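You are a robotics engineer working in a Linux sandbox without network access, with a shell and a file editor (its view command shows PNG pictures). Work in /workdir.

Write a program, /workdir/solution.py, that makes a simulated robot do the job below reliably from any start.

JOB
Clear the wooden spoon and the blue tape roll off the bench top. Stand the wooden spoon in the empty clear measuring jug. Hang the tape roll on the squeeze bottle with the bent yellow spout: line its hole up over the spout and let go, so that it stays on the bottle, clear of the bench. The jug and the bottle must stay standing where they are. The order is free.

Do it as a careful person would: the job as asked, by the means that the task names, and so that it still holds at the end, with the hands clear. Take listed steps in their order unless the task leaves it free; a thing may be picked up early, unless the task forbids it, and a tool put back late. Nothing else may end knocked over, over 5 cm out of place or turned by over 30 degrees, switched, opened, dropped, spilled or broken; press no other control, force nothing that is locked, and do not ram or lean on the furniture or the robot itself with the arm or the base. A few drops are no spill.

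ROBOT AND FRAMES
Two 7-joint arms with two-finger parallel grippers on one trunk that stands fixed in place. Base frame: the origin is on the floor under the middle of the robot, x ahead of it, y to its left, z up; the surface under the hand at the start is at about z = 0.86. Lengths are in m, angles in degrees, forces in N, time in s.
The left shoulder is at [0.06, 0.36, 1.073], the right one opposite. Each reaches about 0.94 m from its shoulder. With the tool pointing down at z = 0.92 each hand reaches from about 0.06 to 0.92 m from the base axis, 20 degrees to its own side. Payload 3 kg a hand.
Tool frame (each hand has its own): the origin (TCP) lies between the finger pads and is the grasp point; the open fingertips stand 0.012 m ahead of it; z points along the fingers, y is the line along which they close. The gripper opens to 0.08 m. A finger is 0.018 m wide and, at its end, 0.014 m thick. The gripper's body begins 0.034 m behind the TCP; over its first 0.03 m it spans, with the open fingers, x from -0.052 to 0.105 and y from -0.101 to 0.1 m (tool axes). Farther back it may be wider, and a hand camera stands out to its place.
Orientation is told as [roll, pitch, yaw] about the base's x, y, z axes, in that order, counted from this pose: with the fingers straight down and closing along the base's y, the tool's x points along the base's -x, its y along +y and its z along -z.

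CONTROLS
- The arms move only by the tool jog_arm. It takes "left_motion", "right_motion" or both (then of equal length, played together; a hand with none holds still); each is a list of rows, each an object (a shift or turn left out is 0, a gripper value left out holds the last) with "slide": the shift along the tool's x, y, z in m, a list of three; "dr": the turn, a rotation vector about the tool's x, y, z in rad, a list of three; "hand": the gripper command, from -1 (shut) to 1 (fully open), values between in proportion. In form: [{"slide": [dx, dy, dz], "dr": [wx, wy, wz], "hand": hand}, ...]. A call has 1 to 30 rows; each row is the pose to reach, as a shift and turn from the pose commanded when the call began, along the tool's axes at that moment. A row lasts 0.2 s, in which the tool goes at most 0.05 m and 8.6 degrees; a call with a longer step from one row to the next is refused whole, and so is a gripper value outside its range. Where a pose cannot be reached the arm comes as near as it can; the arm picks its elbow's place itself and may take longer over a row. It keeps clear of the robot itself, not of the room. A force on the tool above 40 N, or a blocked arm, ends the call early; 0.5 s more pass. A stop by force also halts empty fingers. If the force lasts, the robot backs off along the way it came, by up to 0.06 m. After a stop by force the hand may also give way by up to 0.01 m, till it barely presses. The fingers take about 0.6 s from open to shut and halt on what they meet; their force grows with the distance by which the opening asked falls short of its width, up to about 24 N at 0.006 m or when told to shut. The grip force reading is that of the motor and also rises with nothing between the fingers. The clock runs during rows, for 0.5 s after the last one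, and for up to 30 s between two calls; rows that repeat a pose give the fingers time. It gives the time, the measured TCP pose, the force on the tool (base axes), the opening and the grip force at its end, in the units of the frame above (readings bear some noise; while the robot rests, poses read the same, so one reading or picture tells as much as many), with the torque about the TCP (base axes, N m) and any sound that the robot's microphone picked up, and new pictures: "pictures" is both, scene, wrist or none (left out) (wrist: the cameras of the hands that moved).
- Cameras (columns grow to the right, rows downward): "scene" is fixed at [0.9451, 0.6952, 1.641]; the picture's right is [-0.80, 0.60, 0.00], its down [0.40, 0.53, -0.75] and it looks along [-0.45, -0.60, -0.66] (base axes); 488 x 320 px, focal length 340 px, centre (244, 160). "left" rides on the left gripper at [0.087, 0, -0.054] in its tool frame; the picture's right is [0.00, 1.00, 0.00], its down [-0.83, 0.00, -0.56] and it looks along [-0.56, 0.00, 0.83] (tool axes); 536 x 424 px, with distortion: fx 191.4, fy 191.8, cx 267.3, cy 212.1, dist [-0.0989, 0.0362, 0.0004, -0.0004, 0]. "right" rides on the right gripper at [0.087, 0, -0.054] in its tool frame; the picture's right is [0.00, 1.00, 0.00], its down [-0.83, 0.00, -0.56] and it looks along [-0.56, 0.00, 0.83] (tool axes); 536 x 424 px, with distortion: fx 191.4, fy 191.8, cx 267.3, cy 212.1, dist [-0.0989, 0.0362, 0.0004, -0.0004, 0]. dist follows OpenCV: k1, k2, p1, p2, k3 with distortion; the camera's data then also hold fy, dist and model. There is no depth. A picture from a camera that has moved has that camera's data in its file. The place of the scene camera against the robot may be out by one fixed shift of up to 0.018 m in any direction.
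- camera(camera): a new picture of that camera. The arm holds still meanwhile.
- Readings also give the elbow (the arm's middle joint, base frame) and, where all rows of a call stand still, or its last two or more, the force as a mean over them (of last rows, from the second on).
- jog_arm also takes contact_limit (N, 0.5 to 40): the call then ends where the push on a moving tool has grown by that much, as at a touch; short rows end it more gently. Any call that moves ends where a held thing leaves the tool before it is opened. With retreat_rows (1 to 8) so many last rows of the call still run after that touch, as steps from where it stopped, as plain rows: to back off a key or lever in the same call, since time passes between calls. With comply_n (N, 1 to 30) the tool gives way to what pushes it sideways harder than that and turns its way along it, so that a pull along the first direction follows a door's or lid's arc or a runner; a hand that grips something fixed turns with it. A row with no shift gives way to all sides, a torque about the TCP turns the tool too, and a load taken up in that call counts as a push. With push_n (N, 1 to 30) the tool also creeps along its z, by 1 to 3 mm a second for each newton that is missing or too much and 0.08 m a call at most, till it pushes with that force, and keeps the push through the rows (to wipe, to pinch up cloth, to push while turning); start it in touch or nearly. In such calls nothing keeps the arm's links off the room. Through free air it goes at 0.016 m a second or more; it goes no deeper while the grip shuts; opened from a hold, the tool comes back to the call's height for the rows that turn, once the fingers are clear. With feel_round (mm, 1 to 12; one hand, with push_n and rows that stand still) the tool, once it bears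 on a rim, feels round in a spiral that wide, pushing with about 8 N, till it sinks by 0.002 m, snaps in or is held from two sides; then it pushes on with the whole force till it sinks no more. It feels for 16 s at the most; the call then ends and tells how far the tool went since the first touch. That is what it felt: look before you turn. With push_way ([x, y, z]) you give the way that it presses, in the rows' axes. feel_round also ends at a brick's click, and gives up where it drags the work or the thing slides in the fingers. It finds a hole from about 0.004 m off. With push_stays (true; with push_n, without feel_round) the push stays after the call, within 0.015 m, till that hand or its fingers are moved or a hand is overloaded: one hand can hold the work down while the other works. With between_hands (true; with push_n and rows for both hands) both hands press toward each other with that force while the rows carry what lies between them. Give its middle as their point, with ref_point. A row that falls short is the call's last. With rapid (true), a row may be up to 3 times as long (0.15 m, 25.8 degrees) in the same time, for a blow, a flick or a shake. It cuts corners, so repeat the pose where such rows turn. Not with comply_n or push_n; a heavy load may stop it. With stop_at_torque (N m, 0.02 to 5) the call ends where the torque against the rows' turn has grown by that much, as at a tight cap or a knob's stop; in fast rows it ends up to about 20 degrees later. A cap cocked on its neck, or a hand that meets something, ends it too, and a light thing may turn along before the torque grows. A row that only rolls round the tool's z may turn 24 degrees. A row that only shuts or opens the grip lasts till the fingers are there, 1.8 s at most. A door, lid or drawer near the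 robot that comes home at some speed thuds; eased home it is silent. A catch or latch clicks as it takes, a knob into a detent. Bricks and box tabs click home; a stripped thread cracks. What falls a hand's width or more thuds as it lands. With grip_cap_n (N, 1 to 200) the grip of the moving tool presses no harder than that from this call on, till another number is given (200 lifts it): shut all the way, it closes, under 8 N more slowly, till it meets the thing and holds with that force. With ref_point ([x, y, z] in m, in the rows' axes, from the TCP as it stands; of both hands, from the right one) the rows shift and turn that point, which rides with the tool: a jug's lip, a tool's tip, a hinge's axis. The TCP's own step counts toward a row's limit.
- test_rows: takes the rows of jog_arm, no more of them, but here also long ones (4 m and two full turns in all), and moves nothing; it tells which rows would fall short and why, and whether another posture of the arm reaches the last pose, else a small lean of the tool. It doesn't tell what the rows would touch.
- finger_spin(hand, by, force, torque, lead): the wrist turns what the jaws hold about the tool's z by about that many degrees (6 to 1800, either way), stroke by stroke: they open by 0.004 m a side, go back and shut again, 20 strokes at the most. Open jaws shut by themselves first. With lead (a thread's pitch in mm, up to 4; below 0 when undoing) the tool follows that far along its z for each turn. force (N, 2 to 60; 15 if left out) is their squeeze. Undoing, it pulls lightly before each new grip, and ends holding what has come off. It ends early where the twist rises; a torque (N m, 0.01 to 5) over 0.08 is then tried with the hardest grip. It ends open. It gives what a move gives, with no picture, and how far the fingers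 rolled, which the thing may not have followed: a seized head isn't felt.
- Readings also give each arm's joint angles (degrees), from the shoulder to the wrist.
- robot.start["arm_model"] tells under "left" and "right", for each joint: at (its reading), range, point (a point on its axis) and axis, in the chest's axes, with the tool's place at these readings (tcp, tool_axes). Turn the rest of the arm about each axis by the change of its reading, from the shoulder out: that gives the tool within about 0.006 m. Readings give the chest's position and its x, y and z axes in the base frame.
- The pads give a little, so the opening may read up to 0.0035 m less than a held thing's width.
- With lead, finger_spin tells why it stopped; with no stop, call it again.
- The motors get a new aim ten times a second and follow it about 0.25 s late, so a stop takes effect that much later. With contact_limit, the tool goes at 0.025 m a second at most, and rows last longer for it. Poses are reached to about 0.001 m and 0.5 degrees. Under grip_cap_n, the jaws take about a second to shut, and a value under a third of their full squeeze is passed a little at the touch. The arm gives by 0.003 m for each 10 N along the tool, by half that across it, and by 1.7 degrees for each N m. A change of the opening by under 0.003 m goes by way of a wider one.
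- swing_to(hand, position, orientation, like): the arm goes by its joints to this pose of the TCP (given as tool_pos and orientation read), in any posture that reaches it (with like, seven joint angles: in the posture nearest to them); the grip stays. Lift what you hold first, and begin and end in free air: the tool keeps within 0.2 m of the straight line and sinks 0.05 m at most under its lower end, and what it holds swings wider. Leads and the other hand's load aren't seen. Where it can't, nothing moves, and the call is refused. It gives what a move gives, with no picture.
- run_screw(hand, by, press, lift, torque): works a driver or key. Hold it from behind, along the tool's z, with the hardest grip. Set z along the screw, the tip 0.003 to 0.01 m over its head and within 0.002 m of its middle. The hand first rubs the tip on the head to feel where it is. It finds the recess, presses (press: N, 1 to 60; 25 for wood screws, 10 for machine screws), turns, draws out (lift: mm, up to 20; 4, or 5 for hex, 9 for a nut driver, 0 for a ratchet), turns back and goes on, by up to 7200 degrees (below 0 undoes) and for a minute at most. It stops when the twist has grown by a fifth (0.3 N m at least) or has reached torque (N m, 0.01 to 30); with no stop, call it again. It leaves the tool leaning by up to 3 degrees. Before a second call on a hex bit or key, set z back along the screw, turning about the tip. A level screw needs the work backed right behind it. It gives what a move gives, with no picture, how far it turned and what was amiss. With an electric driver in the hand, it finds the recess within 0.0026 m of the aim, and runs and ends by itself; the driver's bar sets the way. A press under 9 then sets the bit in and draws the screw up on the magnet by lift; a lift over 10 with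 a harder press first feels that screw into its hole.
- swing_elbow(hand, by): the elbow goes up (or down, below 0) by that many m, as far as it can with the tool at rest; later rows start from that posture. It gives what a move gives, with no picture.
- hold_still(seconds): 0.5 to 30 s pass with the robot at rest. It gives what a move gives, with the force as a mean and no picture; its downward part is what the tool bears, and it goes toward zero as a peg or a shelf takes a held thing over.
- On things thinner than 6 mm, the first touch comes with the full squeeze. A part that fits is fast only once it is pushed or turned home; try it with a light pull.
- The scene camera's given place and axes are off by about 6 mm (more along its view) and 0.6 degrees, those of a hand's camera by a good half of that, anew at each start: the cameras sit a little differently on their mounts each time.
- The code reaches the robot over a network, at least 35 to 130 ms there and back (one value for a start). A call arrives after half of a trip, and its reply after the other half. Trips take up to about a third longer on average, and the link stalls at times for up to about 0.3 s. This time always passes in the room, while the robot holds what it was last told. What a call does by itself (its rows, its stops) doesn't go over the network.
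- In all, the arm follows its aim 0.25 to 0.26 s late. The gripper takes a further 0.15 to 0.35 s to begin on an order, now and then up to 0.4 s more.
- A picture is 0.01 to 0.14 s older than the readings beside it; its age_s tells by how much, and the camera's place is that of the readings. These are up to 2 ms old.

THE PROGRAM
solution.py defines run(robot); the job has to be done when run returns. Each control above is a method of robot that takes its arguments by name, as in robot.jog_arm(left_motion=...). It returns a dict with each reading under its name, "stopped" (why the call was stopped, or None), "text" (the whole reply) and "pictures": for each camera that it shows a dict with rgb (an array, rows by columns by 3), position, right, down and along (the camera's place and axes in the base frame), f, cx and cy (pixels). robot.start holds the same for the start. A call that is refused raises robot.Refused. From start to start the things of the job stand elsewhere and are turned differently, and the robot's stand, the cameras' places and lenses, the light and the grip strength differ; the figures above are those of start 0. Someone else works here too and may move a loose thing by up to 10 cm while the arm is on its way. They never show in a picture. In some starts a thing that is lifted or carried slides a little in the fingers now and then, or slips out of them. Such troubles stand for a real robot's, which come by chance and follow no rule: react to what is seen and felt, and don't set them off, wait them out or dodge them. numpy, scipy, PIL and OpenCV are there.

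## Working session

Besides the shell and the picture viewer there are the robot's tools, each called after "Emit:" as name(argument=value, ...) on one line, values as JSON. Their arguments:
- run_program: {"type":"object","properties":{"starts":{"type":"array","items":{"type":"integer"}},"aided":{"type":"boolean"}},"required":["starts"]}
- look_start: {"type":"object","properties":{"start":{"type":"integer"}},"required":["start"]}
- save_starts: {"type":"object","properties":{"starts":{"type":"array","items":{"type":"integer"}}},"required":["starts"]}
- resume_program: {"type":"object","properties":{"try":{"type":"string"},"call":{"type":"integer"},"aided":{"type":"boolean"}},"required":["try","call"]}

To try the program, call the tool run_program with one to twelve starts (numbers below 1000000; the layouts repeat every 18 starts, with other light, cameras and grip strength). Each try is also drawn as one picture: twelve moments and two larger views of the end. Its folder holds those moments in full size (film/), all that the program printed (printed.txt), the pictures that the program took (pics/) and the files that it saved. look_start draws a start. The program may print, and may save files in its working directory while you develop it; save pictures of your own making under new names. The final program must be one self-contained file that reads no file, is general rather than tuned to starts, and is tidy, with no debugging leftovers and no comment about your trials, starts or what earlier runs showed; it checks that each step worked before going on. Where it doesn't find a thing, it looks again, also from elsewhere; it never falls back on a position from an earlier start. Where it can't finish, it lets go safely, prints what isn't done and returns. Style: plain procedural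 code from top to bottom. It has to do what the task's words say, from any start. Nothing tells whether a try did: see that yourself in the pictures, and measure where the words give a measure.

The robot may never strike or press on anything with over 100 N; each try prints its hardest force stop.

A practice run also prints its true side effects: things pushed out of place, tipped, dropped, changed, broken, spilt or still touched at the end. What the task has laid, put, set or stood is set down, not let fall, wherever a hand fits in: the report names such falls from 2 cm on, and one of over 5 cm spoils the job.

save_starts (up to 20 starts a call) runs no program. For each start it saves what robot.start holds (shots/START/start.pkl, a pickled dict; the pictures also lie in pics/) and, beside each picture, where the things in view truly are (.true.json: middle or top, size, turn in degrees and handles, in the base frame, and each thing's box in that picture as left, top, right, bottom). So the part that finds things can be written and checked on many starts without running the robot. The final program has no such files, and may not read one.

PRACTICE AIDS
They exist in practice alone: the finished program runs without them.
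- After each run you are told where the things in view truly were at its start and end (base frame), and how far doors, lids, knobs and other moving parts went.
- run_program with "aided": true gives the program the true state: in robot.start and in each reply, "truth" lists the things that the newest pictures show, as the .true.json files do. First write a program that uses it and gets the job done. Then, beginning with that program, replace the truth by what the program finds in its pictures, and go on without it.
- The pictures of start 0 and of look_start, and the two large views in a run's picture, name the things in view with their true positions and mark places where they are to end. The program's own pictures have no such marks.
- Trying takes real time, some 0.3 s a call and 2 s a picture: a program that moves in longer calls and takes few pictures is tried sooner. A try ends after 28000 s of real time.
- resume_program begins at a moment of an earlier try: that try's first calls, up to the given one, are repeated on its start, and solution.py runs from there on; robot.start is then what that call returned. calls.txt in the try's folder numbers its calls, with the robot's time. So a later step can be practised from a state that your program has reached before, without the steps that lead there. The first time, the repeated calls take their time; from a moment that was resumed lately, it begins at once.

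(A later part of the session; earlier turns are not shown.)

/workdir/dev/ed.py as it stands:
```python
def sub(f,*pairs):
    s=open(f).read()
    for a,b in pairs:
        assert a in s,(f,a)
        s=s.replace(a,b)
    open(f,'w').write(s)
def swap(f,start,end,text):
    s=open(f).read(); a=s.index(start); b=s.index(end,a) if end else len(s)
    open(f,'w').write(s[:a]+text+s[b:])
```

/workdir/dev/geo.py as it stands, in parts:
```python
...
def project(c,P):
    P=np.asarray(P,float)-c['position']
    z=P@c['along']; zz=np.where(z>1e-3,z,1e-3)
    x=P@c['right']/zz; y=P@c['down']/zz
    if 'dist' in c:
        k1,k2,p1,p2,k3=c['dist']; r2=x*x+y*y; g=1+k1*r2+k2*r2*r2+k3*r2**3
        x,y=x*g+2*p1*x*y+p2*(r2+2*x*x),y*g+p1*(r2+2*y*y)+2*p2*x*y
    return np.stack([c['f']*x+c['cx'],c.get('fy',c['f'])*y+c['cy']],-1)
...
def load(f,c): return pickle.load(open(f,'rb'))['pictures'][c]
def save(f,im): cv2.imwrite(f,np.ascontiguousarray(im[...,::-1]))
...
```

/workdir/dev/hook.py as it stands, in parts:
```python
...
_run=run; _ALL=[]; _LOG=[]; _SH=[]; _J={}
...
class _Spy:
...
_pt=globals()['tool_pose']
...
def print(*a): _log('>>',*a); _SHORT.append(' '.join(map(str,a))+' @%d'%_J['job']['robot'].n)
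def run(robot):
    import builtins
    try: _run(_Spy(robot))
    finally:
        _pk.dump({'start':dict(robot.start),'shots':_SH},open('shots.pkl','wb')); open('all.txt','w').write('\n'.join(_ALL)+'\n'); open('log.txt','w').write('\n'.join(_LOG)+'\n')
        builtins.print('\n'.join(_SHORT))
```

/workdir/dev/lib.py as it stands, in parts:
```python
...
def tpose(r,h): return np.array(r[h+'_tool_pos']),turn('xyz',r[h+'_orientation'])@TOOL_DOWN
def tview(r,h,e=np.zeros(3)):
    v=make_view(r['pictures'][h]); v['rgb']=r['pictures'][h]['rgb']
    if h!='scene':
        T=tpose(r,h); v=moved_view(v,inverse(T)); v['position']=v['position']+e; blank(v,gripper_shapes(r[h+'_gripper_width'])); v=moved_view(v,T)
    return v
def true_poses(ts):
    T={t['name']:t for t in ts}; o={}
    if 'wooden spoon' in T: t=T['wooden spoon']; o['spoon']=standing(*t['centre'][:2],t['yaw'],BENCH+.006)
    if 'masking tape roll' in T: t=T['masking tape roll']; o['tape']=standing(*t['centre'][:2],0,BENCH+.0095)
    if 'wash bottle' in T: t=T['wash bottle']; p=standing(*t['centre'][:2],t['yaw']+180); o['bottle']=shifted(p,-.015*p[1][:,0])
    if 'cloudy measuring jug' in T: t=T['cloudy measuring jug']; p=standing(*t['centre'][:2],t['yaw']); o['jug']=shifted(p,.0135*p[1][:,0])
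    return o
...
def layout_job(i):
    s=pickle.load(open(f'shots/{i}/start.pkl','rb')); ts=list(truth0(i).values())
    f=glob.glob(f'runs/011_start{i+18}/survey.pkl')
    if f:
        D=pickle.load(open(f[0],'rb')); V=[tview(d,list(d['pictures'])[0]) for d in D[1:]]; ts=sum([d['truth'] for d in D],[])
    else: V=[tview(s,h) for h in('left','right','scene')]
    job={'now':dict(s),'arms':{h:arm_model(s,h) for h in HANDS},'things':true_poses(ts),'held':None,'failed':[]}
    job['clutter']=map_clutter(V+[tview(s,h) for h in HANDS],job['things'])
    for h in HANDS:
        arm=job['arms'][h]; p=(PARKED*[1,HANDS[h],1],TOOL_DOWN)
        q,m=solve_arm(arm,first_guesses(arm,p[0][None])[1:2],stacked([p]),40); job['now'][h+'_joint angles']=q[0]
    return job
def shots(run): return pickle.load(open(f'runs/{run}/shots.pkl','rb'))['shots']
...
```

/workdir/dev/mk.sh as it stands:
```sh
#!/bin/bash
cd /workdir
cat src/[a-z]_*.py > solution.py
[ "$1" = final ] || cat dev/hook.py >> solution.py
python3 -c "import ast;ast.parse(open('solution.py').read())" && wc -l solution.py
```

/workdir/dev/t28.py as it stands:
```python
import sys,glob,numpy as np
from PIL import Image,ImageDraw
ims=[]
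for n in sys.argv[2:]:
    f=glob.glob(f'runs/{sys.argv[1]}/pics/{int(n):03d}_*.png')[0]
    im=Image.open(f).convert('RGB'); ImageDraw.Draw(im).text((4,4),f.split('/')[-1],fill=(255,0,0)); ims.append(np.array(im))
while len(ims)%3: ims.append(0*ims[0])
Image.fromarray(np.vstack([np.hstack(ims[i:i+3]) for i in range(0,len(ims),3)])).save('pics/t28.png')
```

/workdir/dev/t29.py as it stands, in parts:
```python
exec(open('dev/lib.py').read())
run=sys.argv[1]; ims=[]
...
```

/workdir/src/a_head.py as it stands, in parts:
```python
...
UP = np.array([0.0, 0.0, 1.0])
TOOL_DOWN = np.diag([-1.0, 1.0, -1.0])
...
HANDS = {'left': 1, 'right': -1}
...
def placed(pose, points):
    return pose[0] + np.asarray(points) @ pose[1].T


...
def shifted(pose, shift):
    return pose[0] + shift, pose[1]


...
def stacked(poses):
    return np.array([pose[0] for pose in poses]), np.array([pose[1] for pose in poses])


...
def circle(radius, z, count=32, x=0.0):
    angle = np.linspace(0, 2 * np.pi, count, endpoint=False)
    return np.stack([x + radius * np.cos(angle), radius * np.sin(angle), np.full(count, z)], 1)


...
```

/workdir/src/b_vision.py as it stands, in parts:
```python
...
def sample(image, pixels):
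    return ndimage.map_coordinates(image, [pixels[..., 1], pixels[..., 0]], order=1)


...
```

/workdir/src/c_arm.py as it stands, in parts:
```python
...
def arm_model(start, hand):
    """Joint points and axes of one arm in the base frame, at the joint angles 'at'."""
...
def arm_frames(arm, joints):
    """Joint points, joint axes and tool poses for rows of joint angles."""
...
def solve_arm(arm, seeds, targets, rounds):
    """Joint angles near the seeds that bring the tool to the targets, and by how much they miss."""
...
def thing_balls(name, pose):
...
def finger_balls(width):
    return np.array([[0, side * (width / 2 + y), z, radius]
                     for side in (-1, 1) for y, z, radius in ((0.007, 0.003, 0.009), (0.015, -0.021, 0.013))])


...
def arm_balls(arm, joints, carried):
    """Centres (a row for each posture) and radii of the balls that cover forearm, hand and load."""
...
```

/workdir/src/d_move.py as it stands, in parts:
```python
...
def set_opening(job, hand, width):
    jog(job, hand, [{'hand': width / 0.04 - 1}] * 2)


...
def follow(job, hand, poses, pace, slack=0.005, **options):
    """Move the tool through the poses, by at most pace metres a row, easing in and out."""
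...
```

```bash
cd /workdir; cat dev/tr.py; cat dev/geo.py | grep -A4 "def save"; ls shots | wc -l; cat > dev/t30.py <<'E'
exec(open('dev/lib.py').read())
import os
R=[]
for i in sorted(map(int,os.listdir('shots'))):
    s=pickle.load(open(f'shots/{i}/start.pkl','rb')); P=true_poses(list(truth0(i).values()))
    for h in HANDS:
        v=tview(s,h); rgb=v['rgb'].astype(float)
        if 'spoon' not in P: continue
        sp=placed(P['spoon'],circle(1,0,16)*[.02,.008,0]+[.105,0,0]); be=np.vstack([placed(P['spoon'],np.outer(np.linspace(-.14,.04,20),[1,0,0])+[0,y,-.006]) for y in(-.04,.04)])
        a,b=project(v,sp),project(v,be)
        if sample(v['valid'],a).min()<1 or sample(v['valid'],b).mean()<.8: continue
        ca=np.median([sample(rgb[...,k],a) for k in range(3)],1); cb=np.median([sample(rgb[...,k],b) for k in range(3)],1)
        g=np.median(rgb[400:,200:330].reshape(-1,3),0)
        R.append([i,h=='left',*ca,*cb,*g])
R=np.array(R); np.save('/tmp/R.npy',R)
L=np.log(R[:,2:]+6)
import matplotlib; matplotlib.use('Agg'); import matplotlib.pyplot as plt
f,ax=plt.subplots(1,3,figsize=(15,5))
ax[0].scatter(L[:,0]-L[:,1],L[:,2]-L[:,1],c='r',s=8); ax[0].scatter(L[:,3]-L[:,4],L[:,5]-L[:,4],c=R[:,5],s=8); ax[0].scatter(L[:,6]-L[:,7],L[:,8]-L[:,7],c='k',s=8)
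ax[1].scatter(R[:,6],R[:,5],s=8); ax[1].scatter(R[:,3],R[:,2],c='r',s=8)
ax[2].scatter(L[:,0]-L[:,1]-L[:,3]+L[:,4],L[:,2]-L[:,1]-L[:,5]+L[:,4],c=R[:,5],s=8)
plt.tight_layout(); plt.savefig('pics/t30.png',dpi=80)
print(len(R)); print(R[np.argsort(-R[:,6])[:12]].astype(int)); print(R[np.argsort(R[:,6])[:5]].astype(int))
E
OMP_NUM_THREADS=1 python3 dev/t30.py
```

```text
import pickle,json,sys
def truth(i):
    T={}
    for c in ['scene','left','right']:
        for t in json.load(open(f'shots/{i}/pics/000_{c}.true.json'))['things']:
            T[t['name']]=t
    return T
if __name__=='__main__':
  for i in range(18):
    s=pickle.load(open(f'shots/{i}/start.pkl','rb'))
    print(i,s['left_tool_pos'],s['right_tool_pos'],s['chest position'],s['pictures']['scene']['position'])
    for n,t in truth(i).items():
        if 'clamp' in n or n=='cloudy jug': continue
        print('   ',n[:14],t.get('centre',t.get('top')),t.get('size'),t.get('yaw'),t.get('foot_top_z'),t.get('handles',''))
def save(f,im): cv2.imwrite(f,np.ascontiguousarray(im[...,::-1]))
def hcat(ims):
    h=max(i.shape[0] for i in ims)
    return np.hstack([np.pad(i,((0,h-i.shape[0]),(0,4),(0,0))) for i in ims])
def vcat(ims):
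158Traceback (most recent call last):
  File "/workdir/dev/t30.py", line 17, in <module>
    import matplotlib; matplotlib.use('Agg'); import matplotlib.pyplot as plt
    ^^^^^^^^^^^^^^^^^
ModuleNotFoundError: No module named 'matplotlib'
```

```bash
cd /workdir; ls /tmp/R.npy; cat > dev/t31.py <<'E'
import numpy as np
np.set_printoptions(precision=3,suppress=True,linewidth=170)
R=np.load('/tmp/R.npy'); L=np.log(R[:,2:]+6); print(len(R))
q=[0,2,10,50,90,98,100]
def p(n,x): print('%-22s'%n,np.percentile(x,q))
p('bench R',R[:,5]); p('bench G',R[:,6]); p('spoon R',R[:,2])
p('bench red',L[:,3]-L[:,4]); p('bench blue',L[:,5]-L[:,4]); p('spoon red',L[:,0]-L[:,1]); p('spoon blue',L[:,2]-L[:,1])
p('grey red',L[:,6]-L[:,7]); p('grey blue',L[:,8]-L[:,7])
p('d red',L[:,0]-L[:,1]-L[:,3]+L[:,4]); p('d blue',L[:,2]-L[:,1]-L[:,5]+L[:,4]); p('d light',L[:,1]-L[:,4])
print(R[np.argsort(-R[:,6])[:14]].astype(int)); print(R[np.argsort(R[:,6])[:5]].astype(int))
E
python3 dev/t31.py
```

```text
/tmp/R.npy
315
bench R                [138.347 167.292 185.728 213.648 243.808 254.583 255.   ]
bench G                [123.715 143.266 159.731 183.285 211.585 232.047 254.105]
spoon R                [120.566 137.942 147.466 172.311 201.866 217.192 244.835]
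bench red              [0.003 0.07  0.1   0.146 0.187 0.218 0.246]
bench blue             [-0.522 -0.463 -0.433 -0.358 -0.3   -0.259 -0.226]
spoon red              [0.122 0.18  0.221 0.262 0.299 0.335 0.36 ]
spoon blue             [-0.705 -0.476 -0.451 -0.405 -0.357 -0.313 -0.287]
grey red               [-0.08  -0.06  -0.028  0.013  0.054  0.089  0.159]
grey blue              [-0.298 -0.117 -0.081 -0.035  0.011  0.047  0.066]
d red                  [-0.009  0.085  0.098  0.114  0.138  0.163  0.254]
d blue                 [-0.281 -0.102 -0.089 -0.044  0.011  0.044  0.056]
d light                [-0.429 -0.402 -0.368 -0.323 -0.268 -0.219  0.019]
[[1017    1  244  188  122  254  254  176  245  245  232]
 [  16    1  203  160  103  254  236  171  213  215  204]
 [2102    0  206  163  117  254  236  168  231  236  240]
 [2028    1  228  178  117  254  234  154  221  219  206]
 [2136    0  242  171  103  254  234  152  250  229  205]
 [2061    0  210  167  120  253  232  181  189  192  198]
 [  15    0  202  159  105  254  232  170  190  190  181]
 [2023    1  219  168  105  254  231  158  238  235  213]
 [2025    0  216  164  107  254  231  161  216  209  196]
 [2121    0  222  169  109  254  230  157  237  231  218]
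 [2043    1  197  156  111  250  227  174  220  228  240]
 [2069    1  183  161  116  227  226  171  239  255  255]
 [2067    1  197  164  118  241  226  177  184  196  206]
 [2025    1  208  158  104  254  224  159  227  223  216]]
[[2054    0  120   94   66  138  123   85  120  124  124]
 [   2    1  127   95   62  156  132   86  144  141  138]
 [2017    0  138  101   65  161  133   86  159  151  141]
 [2109    1  130   96   63  163  136   95  153  150  149]
 [2012    1  121   94   62  155  138   92  128  133  133]]
```

```bash
cd /workdir; python3 - <<'E'
import glob,json,numpy as np
from scipy.spatial.transform import Rotation as Ro
calls=[l.split() for l in open('runs/024_start1013/calls.txt') if l[0].isdigit()]
cams=[c for c in calls if c[-1]=='camera']; F=sorted(glob.glob('runs/024_start1013/pics/*.json'))[3:]
print(len(cams),len(F))
for c,f in zip(cams,F):
    d=json.load(open(f)); A=np.array([d['right'],d['down'],d['along']]).T
    Rt=A@np.array([[0,1,0],[-.829,0,-.559],[-.559,0,.829]]); p=np.array(d['position'])-Rt@[.087,0,-.054]
    if p[2]<1.19: print(c[0],c[1],f[-14:-5].strip('/'),p.round(3),Ro.from_matrix(Rt@np.diag([-1,1,-1])).as_euler('xyz',degrees=True).round(0))
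E
grep -h "held spoon" runs/0{17,18,19,20,21,22,23,25}_*/log.txt | sed 's/.*turn \[//; s/\].*//' | awk '{a=$2<0?-$2:$2; if(a>4) printf "%s ",$2}'; echo; grep -h "held tape" runs/0{17,18,19,20,21,22,23,25}_*/log.txt | sed 's/.*turn \[//; s/\].*//' | awk '{a=$2<0?-$2:$2; if(a>4) printf "%s ",$2}'
```

```text
96 96
19 46.2 025_left [0.733 0.07  0.967] [ -0. -20. -92.]
21 50.2 028_left [0.735 0.075 0.907] [ -0. -20. -91.]
41 99.3 055_right [ 0.683 -0.086  0.966] [  0.   6. -91.]
43 103.5 058_right [ 0.682 -0.08   0.904] [  0.   6. -90.]
65 159.0 086_right [ 0.682 -0.096  0.965] [ -0.  -8. -92.]
71 174.0 093_right [ 0.682 -0.089  0.964] [ -0.   5. -92.]
73 178.0 096_right [ 0.683 -0.09   0.905] [  0.   6. -92.]
95 231.2 122_right [ 0.68  -0.075  0.964] [ -0.   5. -90.]
97 235.4 124_right [ 0.678 -0.069  0.905] [  0.   6. -89.]
102 245.1 130_right [ 0.677 -0.068  0.964] [  0.   6. -90.]
104 249.1 132_right [ 0.678 -0.068  0.904] [  0.   6. -90.]
111 265.3 140_right [ 0.679 -0.102  0.965] [ -0.  -8. -90.]
113 269.6 142_right [ 0.679 -0.103  0.906] [  0.  -8. -90.]
135 322.4 167_right [ 0.674 -0.078  0.964] [-0. -6. 92.]
137 326.4 170_right [ 0.678 -0.076  0.905] [ 0. -6. 92.]
141 333.6 174_right [ 0.678 -0.075  0.964] [-0. -6. 92.]
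164 391.7 200_right [ 0.677 -0.113  0.967] [ -0. -20. -89.]
171 408.6 208_right [ 0.678 -0.108  0.964] [  0.  -8. -91.]
173 412.6 210_right [ 0.677 -0.108  0.904] [ -0.  -8. -88.]
177 419.8 214_right [ 0.678 -0.106  0.966] [ -0.  -8. -88.]
200 477.0 239_right [ 0.675 -0.077  0.965] [-0. -6. 92.]
202 481.2 242_right [ 0.678 -0.076  0.905] [-0. -6. 92.]
206 488.9 246_right [ 0.678 -0.077  0.964] [-0. -6. 92.]
228 544.6 270_right [ 0.678 -0.111  0.965] [-0.  8. 92.]
230 548.5 272_right [ 0.682 -0.109  0.905] [-0.  8. 92.]
234 556.4 276_right [ 0.68  -0.109  0.964] [ 0.  8. 92.]
257 617.0 301_left [0.786 0.307 0.966] [  -1.   20. -120.]
259 620.8 303_left [0.785 0.308 0.909] [  -0.   20. -120.]
263 628.8 307_left [0.784 0.308 0.968] [   0.   20. -120.]
265 633.9 310_left [ 0.651 -0.088  1.156] [   0.    0. -109.]
267 636.2 312_left [0.648 0.022 1.135] [  -0.   -0. -110.]
270 646.1 315_left [0.655 0.042 1.099] [   0.  -30. -110.]
272 650.5 317_left [0.651 0.026 1.06 ] [  -0.  -43. -110.]
275 660.3 320_left [ 0.64  -0.003  1.051] [   0.  -17. -110.]
277 664.6 322_left [ 6.40e-01 -1.00e-03  1.04e+00] [   0.   -4. -110.]
298 715.1 345_right [ 0.681 -0.107  0.965] [-0.  8. 92.]
300 719.1 347_right [ 0.683 -0.108  0.904] [-0.  8. 92.]
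322 774.9 370_right [ 0.679 -0.087  0.966] [ -0.  -8. -88.]
328 790.4 377_right [ 0.679 -0.078  0.964] [ -0.   6. -88.]
330 794.5 379_right [ 0.679 -0.079  0.904] [ -0.   6. -88.]
339 819.3 388_right [ 0.682 -0.113  0.966] [-0. 20. 92.]
347 844.2 397_right [ 0.681 -0.084  0.966] [  0.  -8. -88.]
349 848.6 399_right [ 0.678 -0.077  0.905] [  0.  -8. -88.]
353 856.1 403_right [ 0.677 -0.077  0.964] [  0.  -8. -88.]
356 866.0 406_right [ 0.668 -0.077  1.163] [ -0.  50. -41.]
359 870.0 409_right [ 0.537 -0.155  1.143] [ -1.  51. -41.]
361 874.0 412_right [ 0.537 -0.154  1.081] [ -0.  51. -41.]
363 877.6 414_right [ 0.535 -0.155  1.027] [  0.  50. -40.]
5.9 4.2 11.5 4.7 4.1 8.3 -4.2 4.7 5.6 9.4 6.2 -36.9 55.2 42.5 44.5 43.5 -6.3 5.2 7.8 13.7 6.7 5.5 5.3 5.4 
-4.1 4.7 7.6 4.1 6.1 11.3 -10.7 -6.8 -4.7 4.8 -8.5 -4.3 -8.4 -5.8 -4.8 4.1 4.2 -4.4 -7.6 
```

```bash
cd /workdir; python3 dev/t28.py 024_start1013 55 86 96 124 174 200; python3 -c "
from PIL import Image
im=Image.open('pics/t28.png'); im.resize((1206,636)).save('pics/t28.png')"; sed -n '44,50p;66,77p;96,104p' runs/024_start1013/calls.txt | tr '\n' ';'; grep -A12 "^plan spoon" runs/025_start1013/log.txt | head -16 | cut -c1-120
```

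```text
44 106.7 s jog_arm;45 108.1 s jog_arm;46 111.0 s jog_arm;47 114.6 s jog_arm;48 115.6 s jog_arm;49 120.6 s jog_arm;50 122.2 s jog_arm;66 163.1 s jog_arm;67 166.9 s jog_arm;68 168.6 s jog_arm;69 171.5 s jog_arm;70 173.9 s jog_arm;71 174.0 s camera;72 177.9 s jog_arm;73 178.0 s camera;74 181.5 s jog_arm;75 182.9 s jog_arm;76 185.5 s jog_arm;77 186.3 s jog_arm;96 235.3 s jog_arm;97 235.4 s camera;98 237.8 s jog_arm;99 241.6 s jog_arm;100 243.3 s jog_arm;101 244.9 s jog_arm;102 245.1 s camera;103 249.0 s jog_arm;104 249.1 s camera;plan spoon left style 22 path 0 [ -4.  40.  30.  85.   0.  53. -72.] t 30.5
  swing 18 1.3s [ 1. -0. -1. -0. -0.  0.  0.] [ 0.  -0.4 -0.3]
  refit 19 spoon s0.67 [-0.4  6. ] 0.1 err [0 2 0]
  refit 21 spoon s0.51 [ 0.1 -1.7] -0.4 err [0 0 0]
  held spoon s0.60 [-108.2   -0.8   52.4] turn [0.1 0.3 0.3] w 0.0114 err [-1  2  1]
place 20 [  46.   43.    1.   45.   -6.   53. -171.]
  held spoon s0.61 [-101.1   -0.4   65.4] turn [-0.1  6.7 -0.3] w 0.0116 err [1 0 3]
  refit 30 jug s0.47 [1.  3.2] -0.0 err [ 0  1 -1]
>> Setback: the spoon cannot be brought home in this grip
  locate jug [ 0.574 -0.187  0.86 ] 0.31
  locate bottle [ 0.587 -0.011  0.86 ] 0.5
  locate spoon [ 0.687 -0.01   0.866] 0.7 0.03
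  locate tape [0.744 0.329 0.869] 0.82
plan spoon left style 18 path 0 [ -0.  29.  23.  97.  -5.  53. -69.] t 122.1
  refit 52 spoon s0.53 [-0.2  6.6] 0.0 err [-1  3  0]
  refit 54 spoon s0.41 [ 0.5 -1.8] -0.3 err [0 1 0]
```

View /workdir/pics/t28.png

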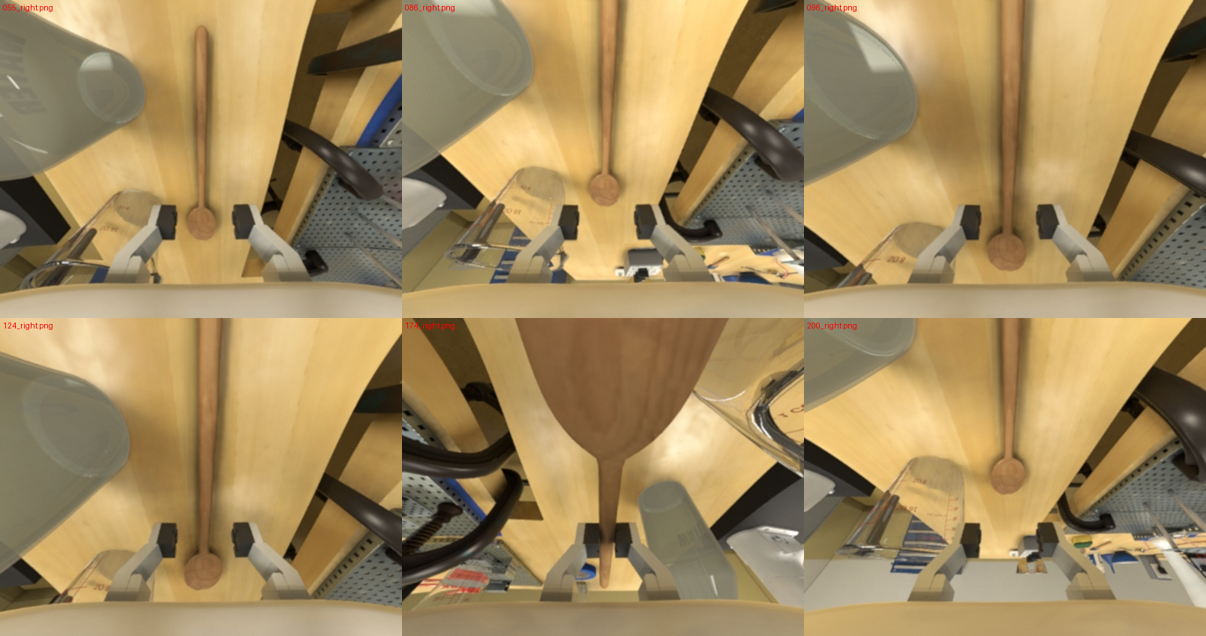

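Emit:
resume_program(try="024_start1013", call=62, aided=true)

```text
start 1013: the program crashed; ended at 154 s after 0 calls; force stops 0; side effects: none; picture: runs/033_start1013/film.png
truly, at the start (base frame, m): wooden spoon middle [0.732, -0.047, 0.868], turned -91.0 degrees; cloudy jug top [0.575, -0.185, 0.864], turned 20.0 degrees; masking tape roll middle [0.743, 0.331, 0.869], turned -23.0 degrees; wash bottle middle [0.592, 0.005, 0.965], turned -108.0 degrees; cloudy measuring jug middle [0.563, -0.19, 0.915], turned 20.0 degrees
truly, at the end (base frame, m): wooden spoon middle [0.682, -0.096, 0.868], turned -91.0 degrees; masking tape roll middle [0.743, 0.331, 0.869], turned -23.0 degrees; wash bottle middle [0.592, 0.005, 0.965], turned -108.0 degrees; cloudy measuring jug middle [0.563, -0.19, 0.915], turned 20.0 degrees; middle clamp middle [0.856, -0.097, 0.816], turned 52.0 degrees; upright clamp handle middle [0.907, 0.019, 1.062], slid to 0.0 (shut 0.0, open -0.043); upright clamp middle [0.879, 0.017, 0.872], turned -89.0 degrees; upright clamp screw middle [0.918, 0.018, 0.986], turned to 7.3 degrees (shut 0.0, open 3700.0); upright clamp pad middle [0.918, 0.018, 0.882], slid to 0.0001 (shut -0.058, open 0.042); right clamp middle [0.868, -0.323, 0.816], turned 98.0 degrees; middle clamp screw middle [0.89, -0.124, 0.702], turned to 7.3 degrees (shut 0.0, open 3700.0); dispenser trigger middle [1.037, -0.22, 1.057], turned to -0.0 degrees (shut 0.0, open 8.0); batter dispenser middle [1.076, -0.2, 1.037], turned -153.0 degrees; measuring cup middle [1.111, -0.182, 0.89], turned -7.0 degrees; right clamp screw middle [0.91, -0.317, 0.702], turned to 7.3 degrees (shut 0.0, open 3700.0)
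truly, parts that move: upright clamp handle slides from 0 (shut) to -43 (open) mm: 0 at the start, 0 to 0 on the way, 0 at the end; upright clamp screw turns from 0 (shut) to 3700 (open) degrees: 7.3 at the start, 7.3 to 7.3 on the way, 7.3 at the end; upright clamp pad slides from -58 (shut) to 42 (open) mm: 0.1 at the start, 0.1 to 0.1 on the way, 0.1 at the end; dispenser trigger turns from 0 (shut) to 8 (open) degrees: -0 at the start, -0 to -0 on the way, -0 at the end; upper belt switch turns from -50 (shut) to 50 (open) degrees: 0 at the start, 0 to 0 on the way, 0 at the end; lower belt switch turns from -50 (shut) to 50 (open) degrees: 0 at the start, 0 to 0 on the way, 0 at the end; belt speed switch turns from -45 (shut) to 45 (open) degrees: -45 at the start, -45 to -45 on the way, -45 at the end; middle clamp screw turns from 0 (shut) to 3700 (open) degrees: 7.3 at the start, 7.3 to 7.3 on the way, 7.3 at the end

Traceback (most recent call last):
  File "solution.py", line 1282, in run
    try: _run(_Spy(robot))
         ~~~~^^^^^^^^^^^^^
  File "solution.py", line 1221, in run
    job['first_views'] = {hand: wrist_view(job, hand, robot.start) for hand in HANDS}
                                ~~~~~~~~~~^^^^^^^^^^^^^^^^^^^^^^^^
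  File "solution.py", line 849, in wrist_view
    view = moved_view(make_view(reply['pictures'][hand]), inverse(tool))
                                ~~~~~~~~~~~~~~~~~^^^^^^
KeyError: 'left'
```

Emit:
save_starts(starts=[1013,1019,1009])

```text
shots/1013: start.pkl, pics/000_scene.true.json, pics/000_right.true.json, pics/000_left.true.json
shots/1019: start.pkl, pics/000_scene.true.json, pics/000_right.true.json, pics/000_left.true.json
shots/1009: start.pkl, pics/000_scene.true.json, pics/000_right.true.json, pics/000_left.true.json
```

```bash
cd /workdir; python3 - <<'E'
exec(open('dev/ed.py').read())
sub('dev/hook.py',("""    import builtins
    try: _run(_Spy(robot))
""","""    import builtins
    spy=_Spy(robot)
    if robot.start['t']>0:
        spy.start=dict(robot.start)
        for h in HANDS:
            job={'robot':robot,'now':spy.start}; set_opening(job,h,.08)
            if _pt(job,h)[0][2]<1.1: follow({**job,'held':None},h,[shifted(_pt(job,h),.2*UP)],.02); set_opening(job,h,.08)
            spy.start={**spy.start,**job['now']}
        job={'robot':robot,'now':spy.start,'held':None}
        for h in HANDS: follow(job,h,[(np.array([.55,.225*HANDS[h],1.25]),TOOL_DOWN)],.04,slack=.05)
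        spy.start={**spy.start,**job['now'],'pictures':{h:robot.camera(camera=h)['pictures'][h] for h in HANDS}}
    try: _run(spy)
"""))
E
bash dev/mk.sh
```

```text
1295 solution.py
```

Emit:
resume_program(try="024_start1013", call=62, aided=true)

```text
start 1013: the program ran to its end; ended at 401 s after 108 calls; force stops 0; side effects: none; picture: runs/035_start1013/film.png
truly, at the start (base frame, m): wooden spoon middle [0.732, -0.047, 0.868], turned -91.0 degrees; cloudy jug top [0.575, -0.185, 0.864], turned 20.0 degrees; masking tape roll middle [0.743, 0.331, 0.869], turned -23.0 degrees; wash bottle middle [0.592, 0.005, 0.965], turned -108.0 degrees; cloudy measuring jug middle [0.563, -0.19, 0.915], turned 20.0 degrees
truly, at the end (base frame, m): wooden spoon middle [0.533, -0.152, 0.983], turned -41.0 degrees; masking tape roll middle [0.591, 0.006, 1.004], turned -16.0 degrees; wash bottle middle [0.592, 0.005, 0.965], turned -108.0 degrees
truly, parts that move: upright clamp handle slides from 0 (shut) to -43 (open) mm: 0 at the start, 0 to 0 on the way, 0 at the end; upright clamp screw turns from 0 (shut) to 3700 (open) degrees: 7.3 at the start, 7.3 to 7.3 on the way, 7.3 at the end; upright clamp pad slides from -58 (shut) to 42 (open) mm: 0.1 at the start, 0.1 to 0.1 on the way, 0.1 at the end; middle clamp screw turns from 0 (shut) to 3700 (open) degrees: 7.3 at the start, 7.3 to 7.3 on the way, 7.3 at the end; dispenser trigger turns from 0 (shut) to 8 (open) degrees: -0 at the start, -0 to -0 on the way, -0 at the end; right clamp screw turns from 0 (shut) to 3700 (open) degrees: 7.3 at the start, 7.3 to 7.3 on the way, 7.3 at the end; upper belt switch turns from -50 (shut) to 50 (open) degrees: 0 at the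 start, 0 to 0 on the way, 0 at the end; lower belt switch turns from -50 (shut) to 50 (open) degrees: 0 at the start, 0 to 0 on the way, 0 at the end
Setback: the right hand ended 0.028 m and 1 degrees short of its aim @22
Done: the spoon is at the jug. @100
Done: the tape is at the bottle. @100
```

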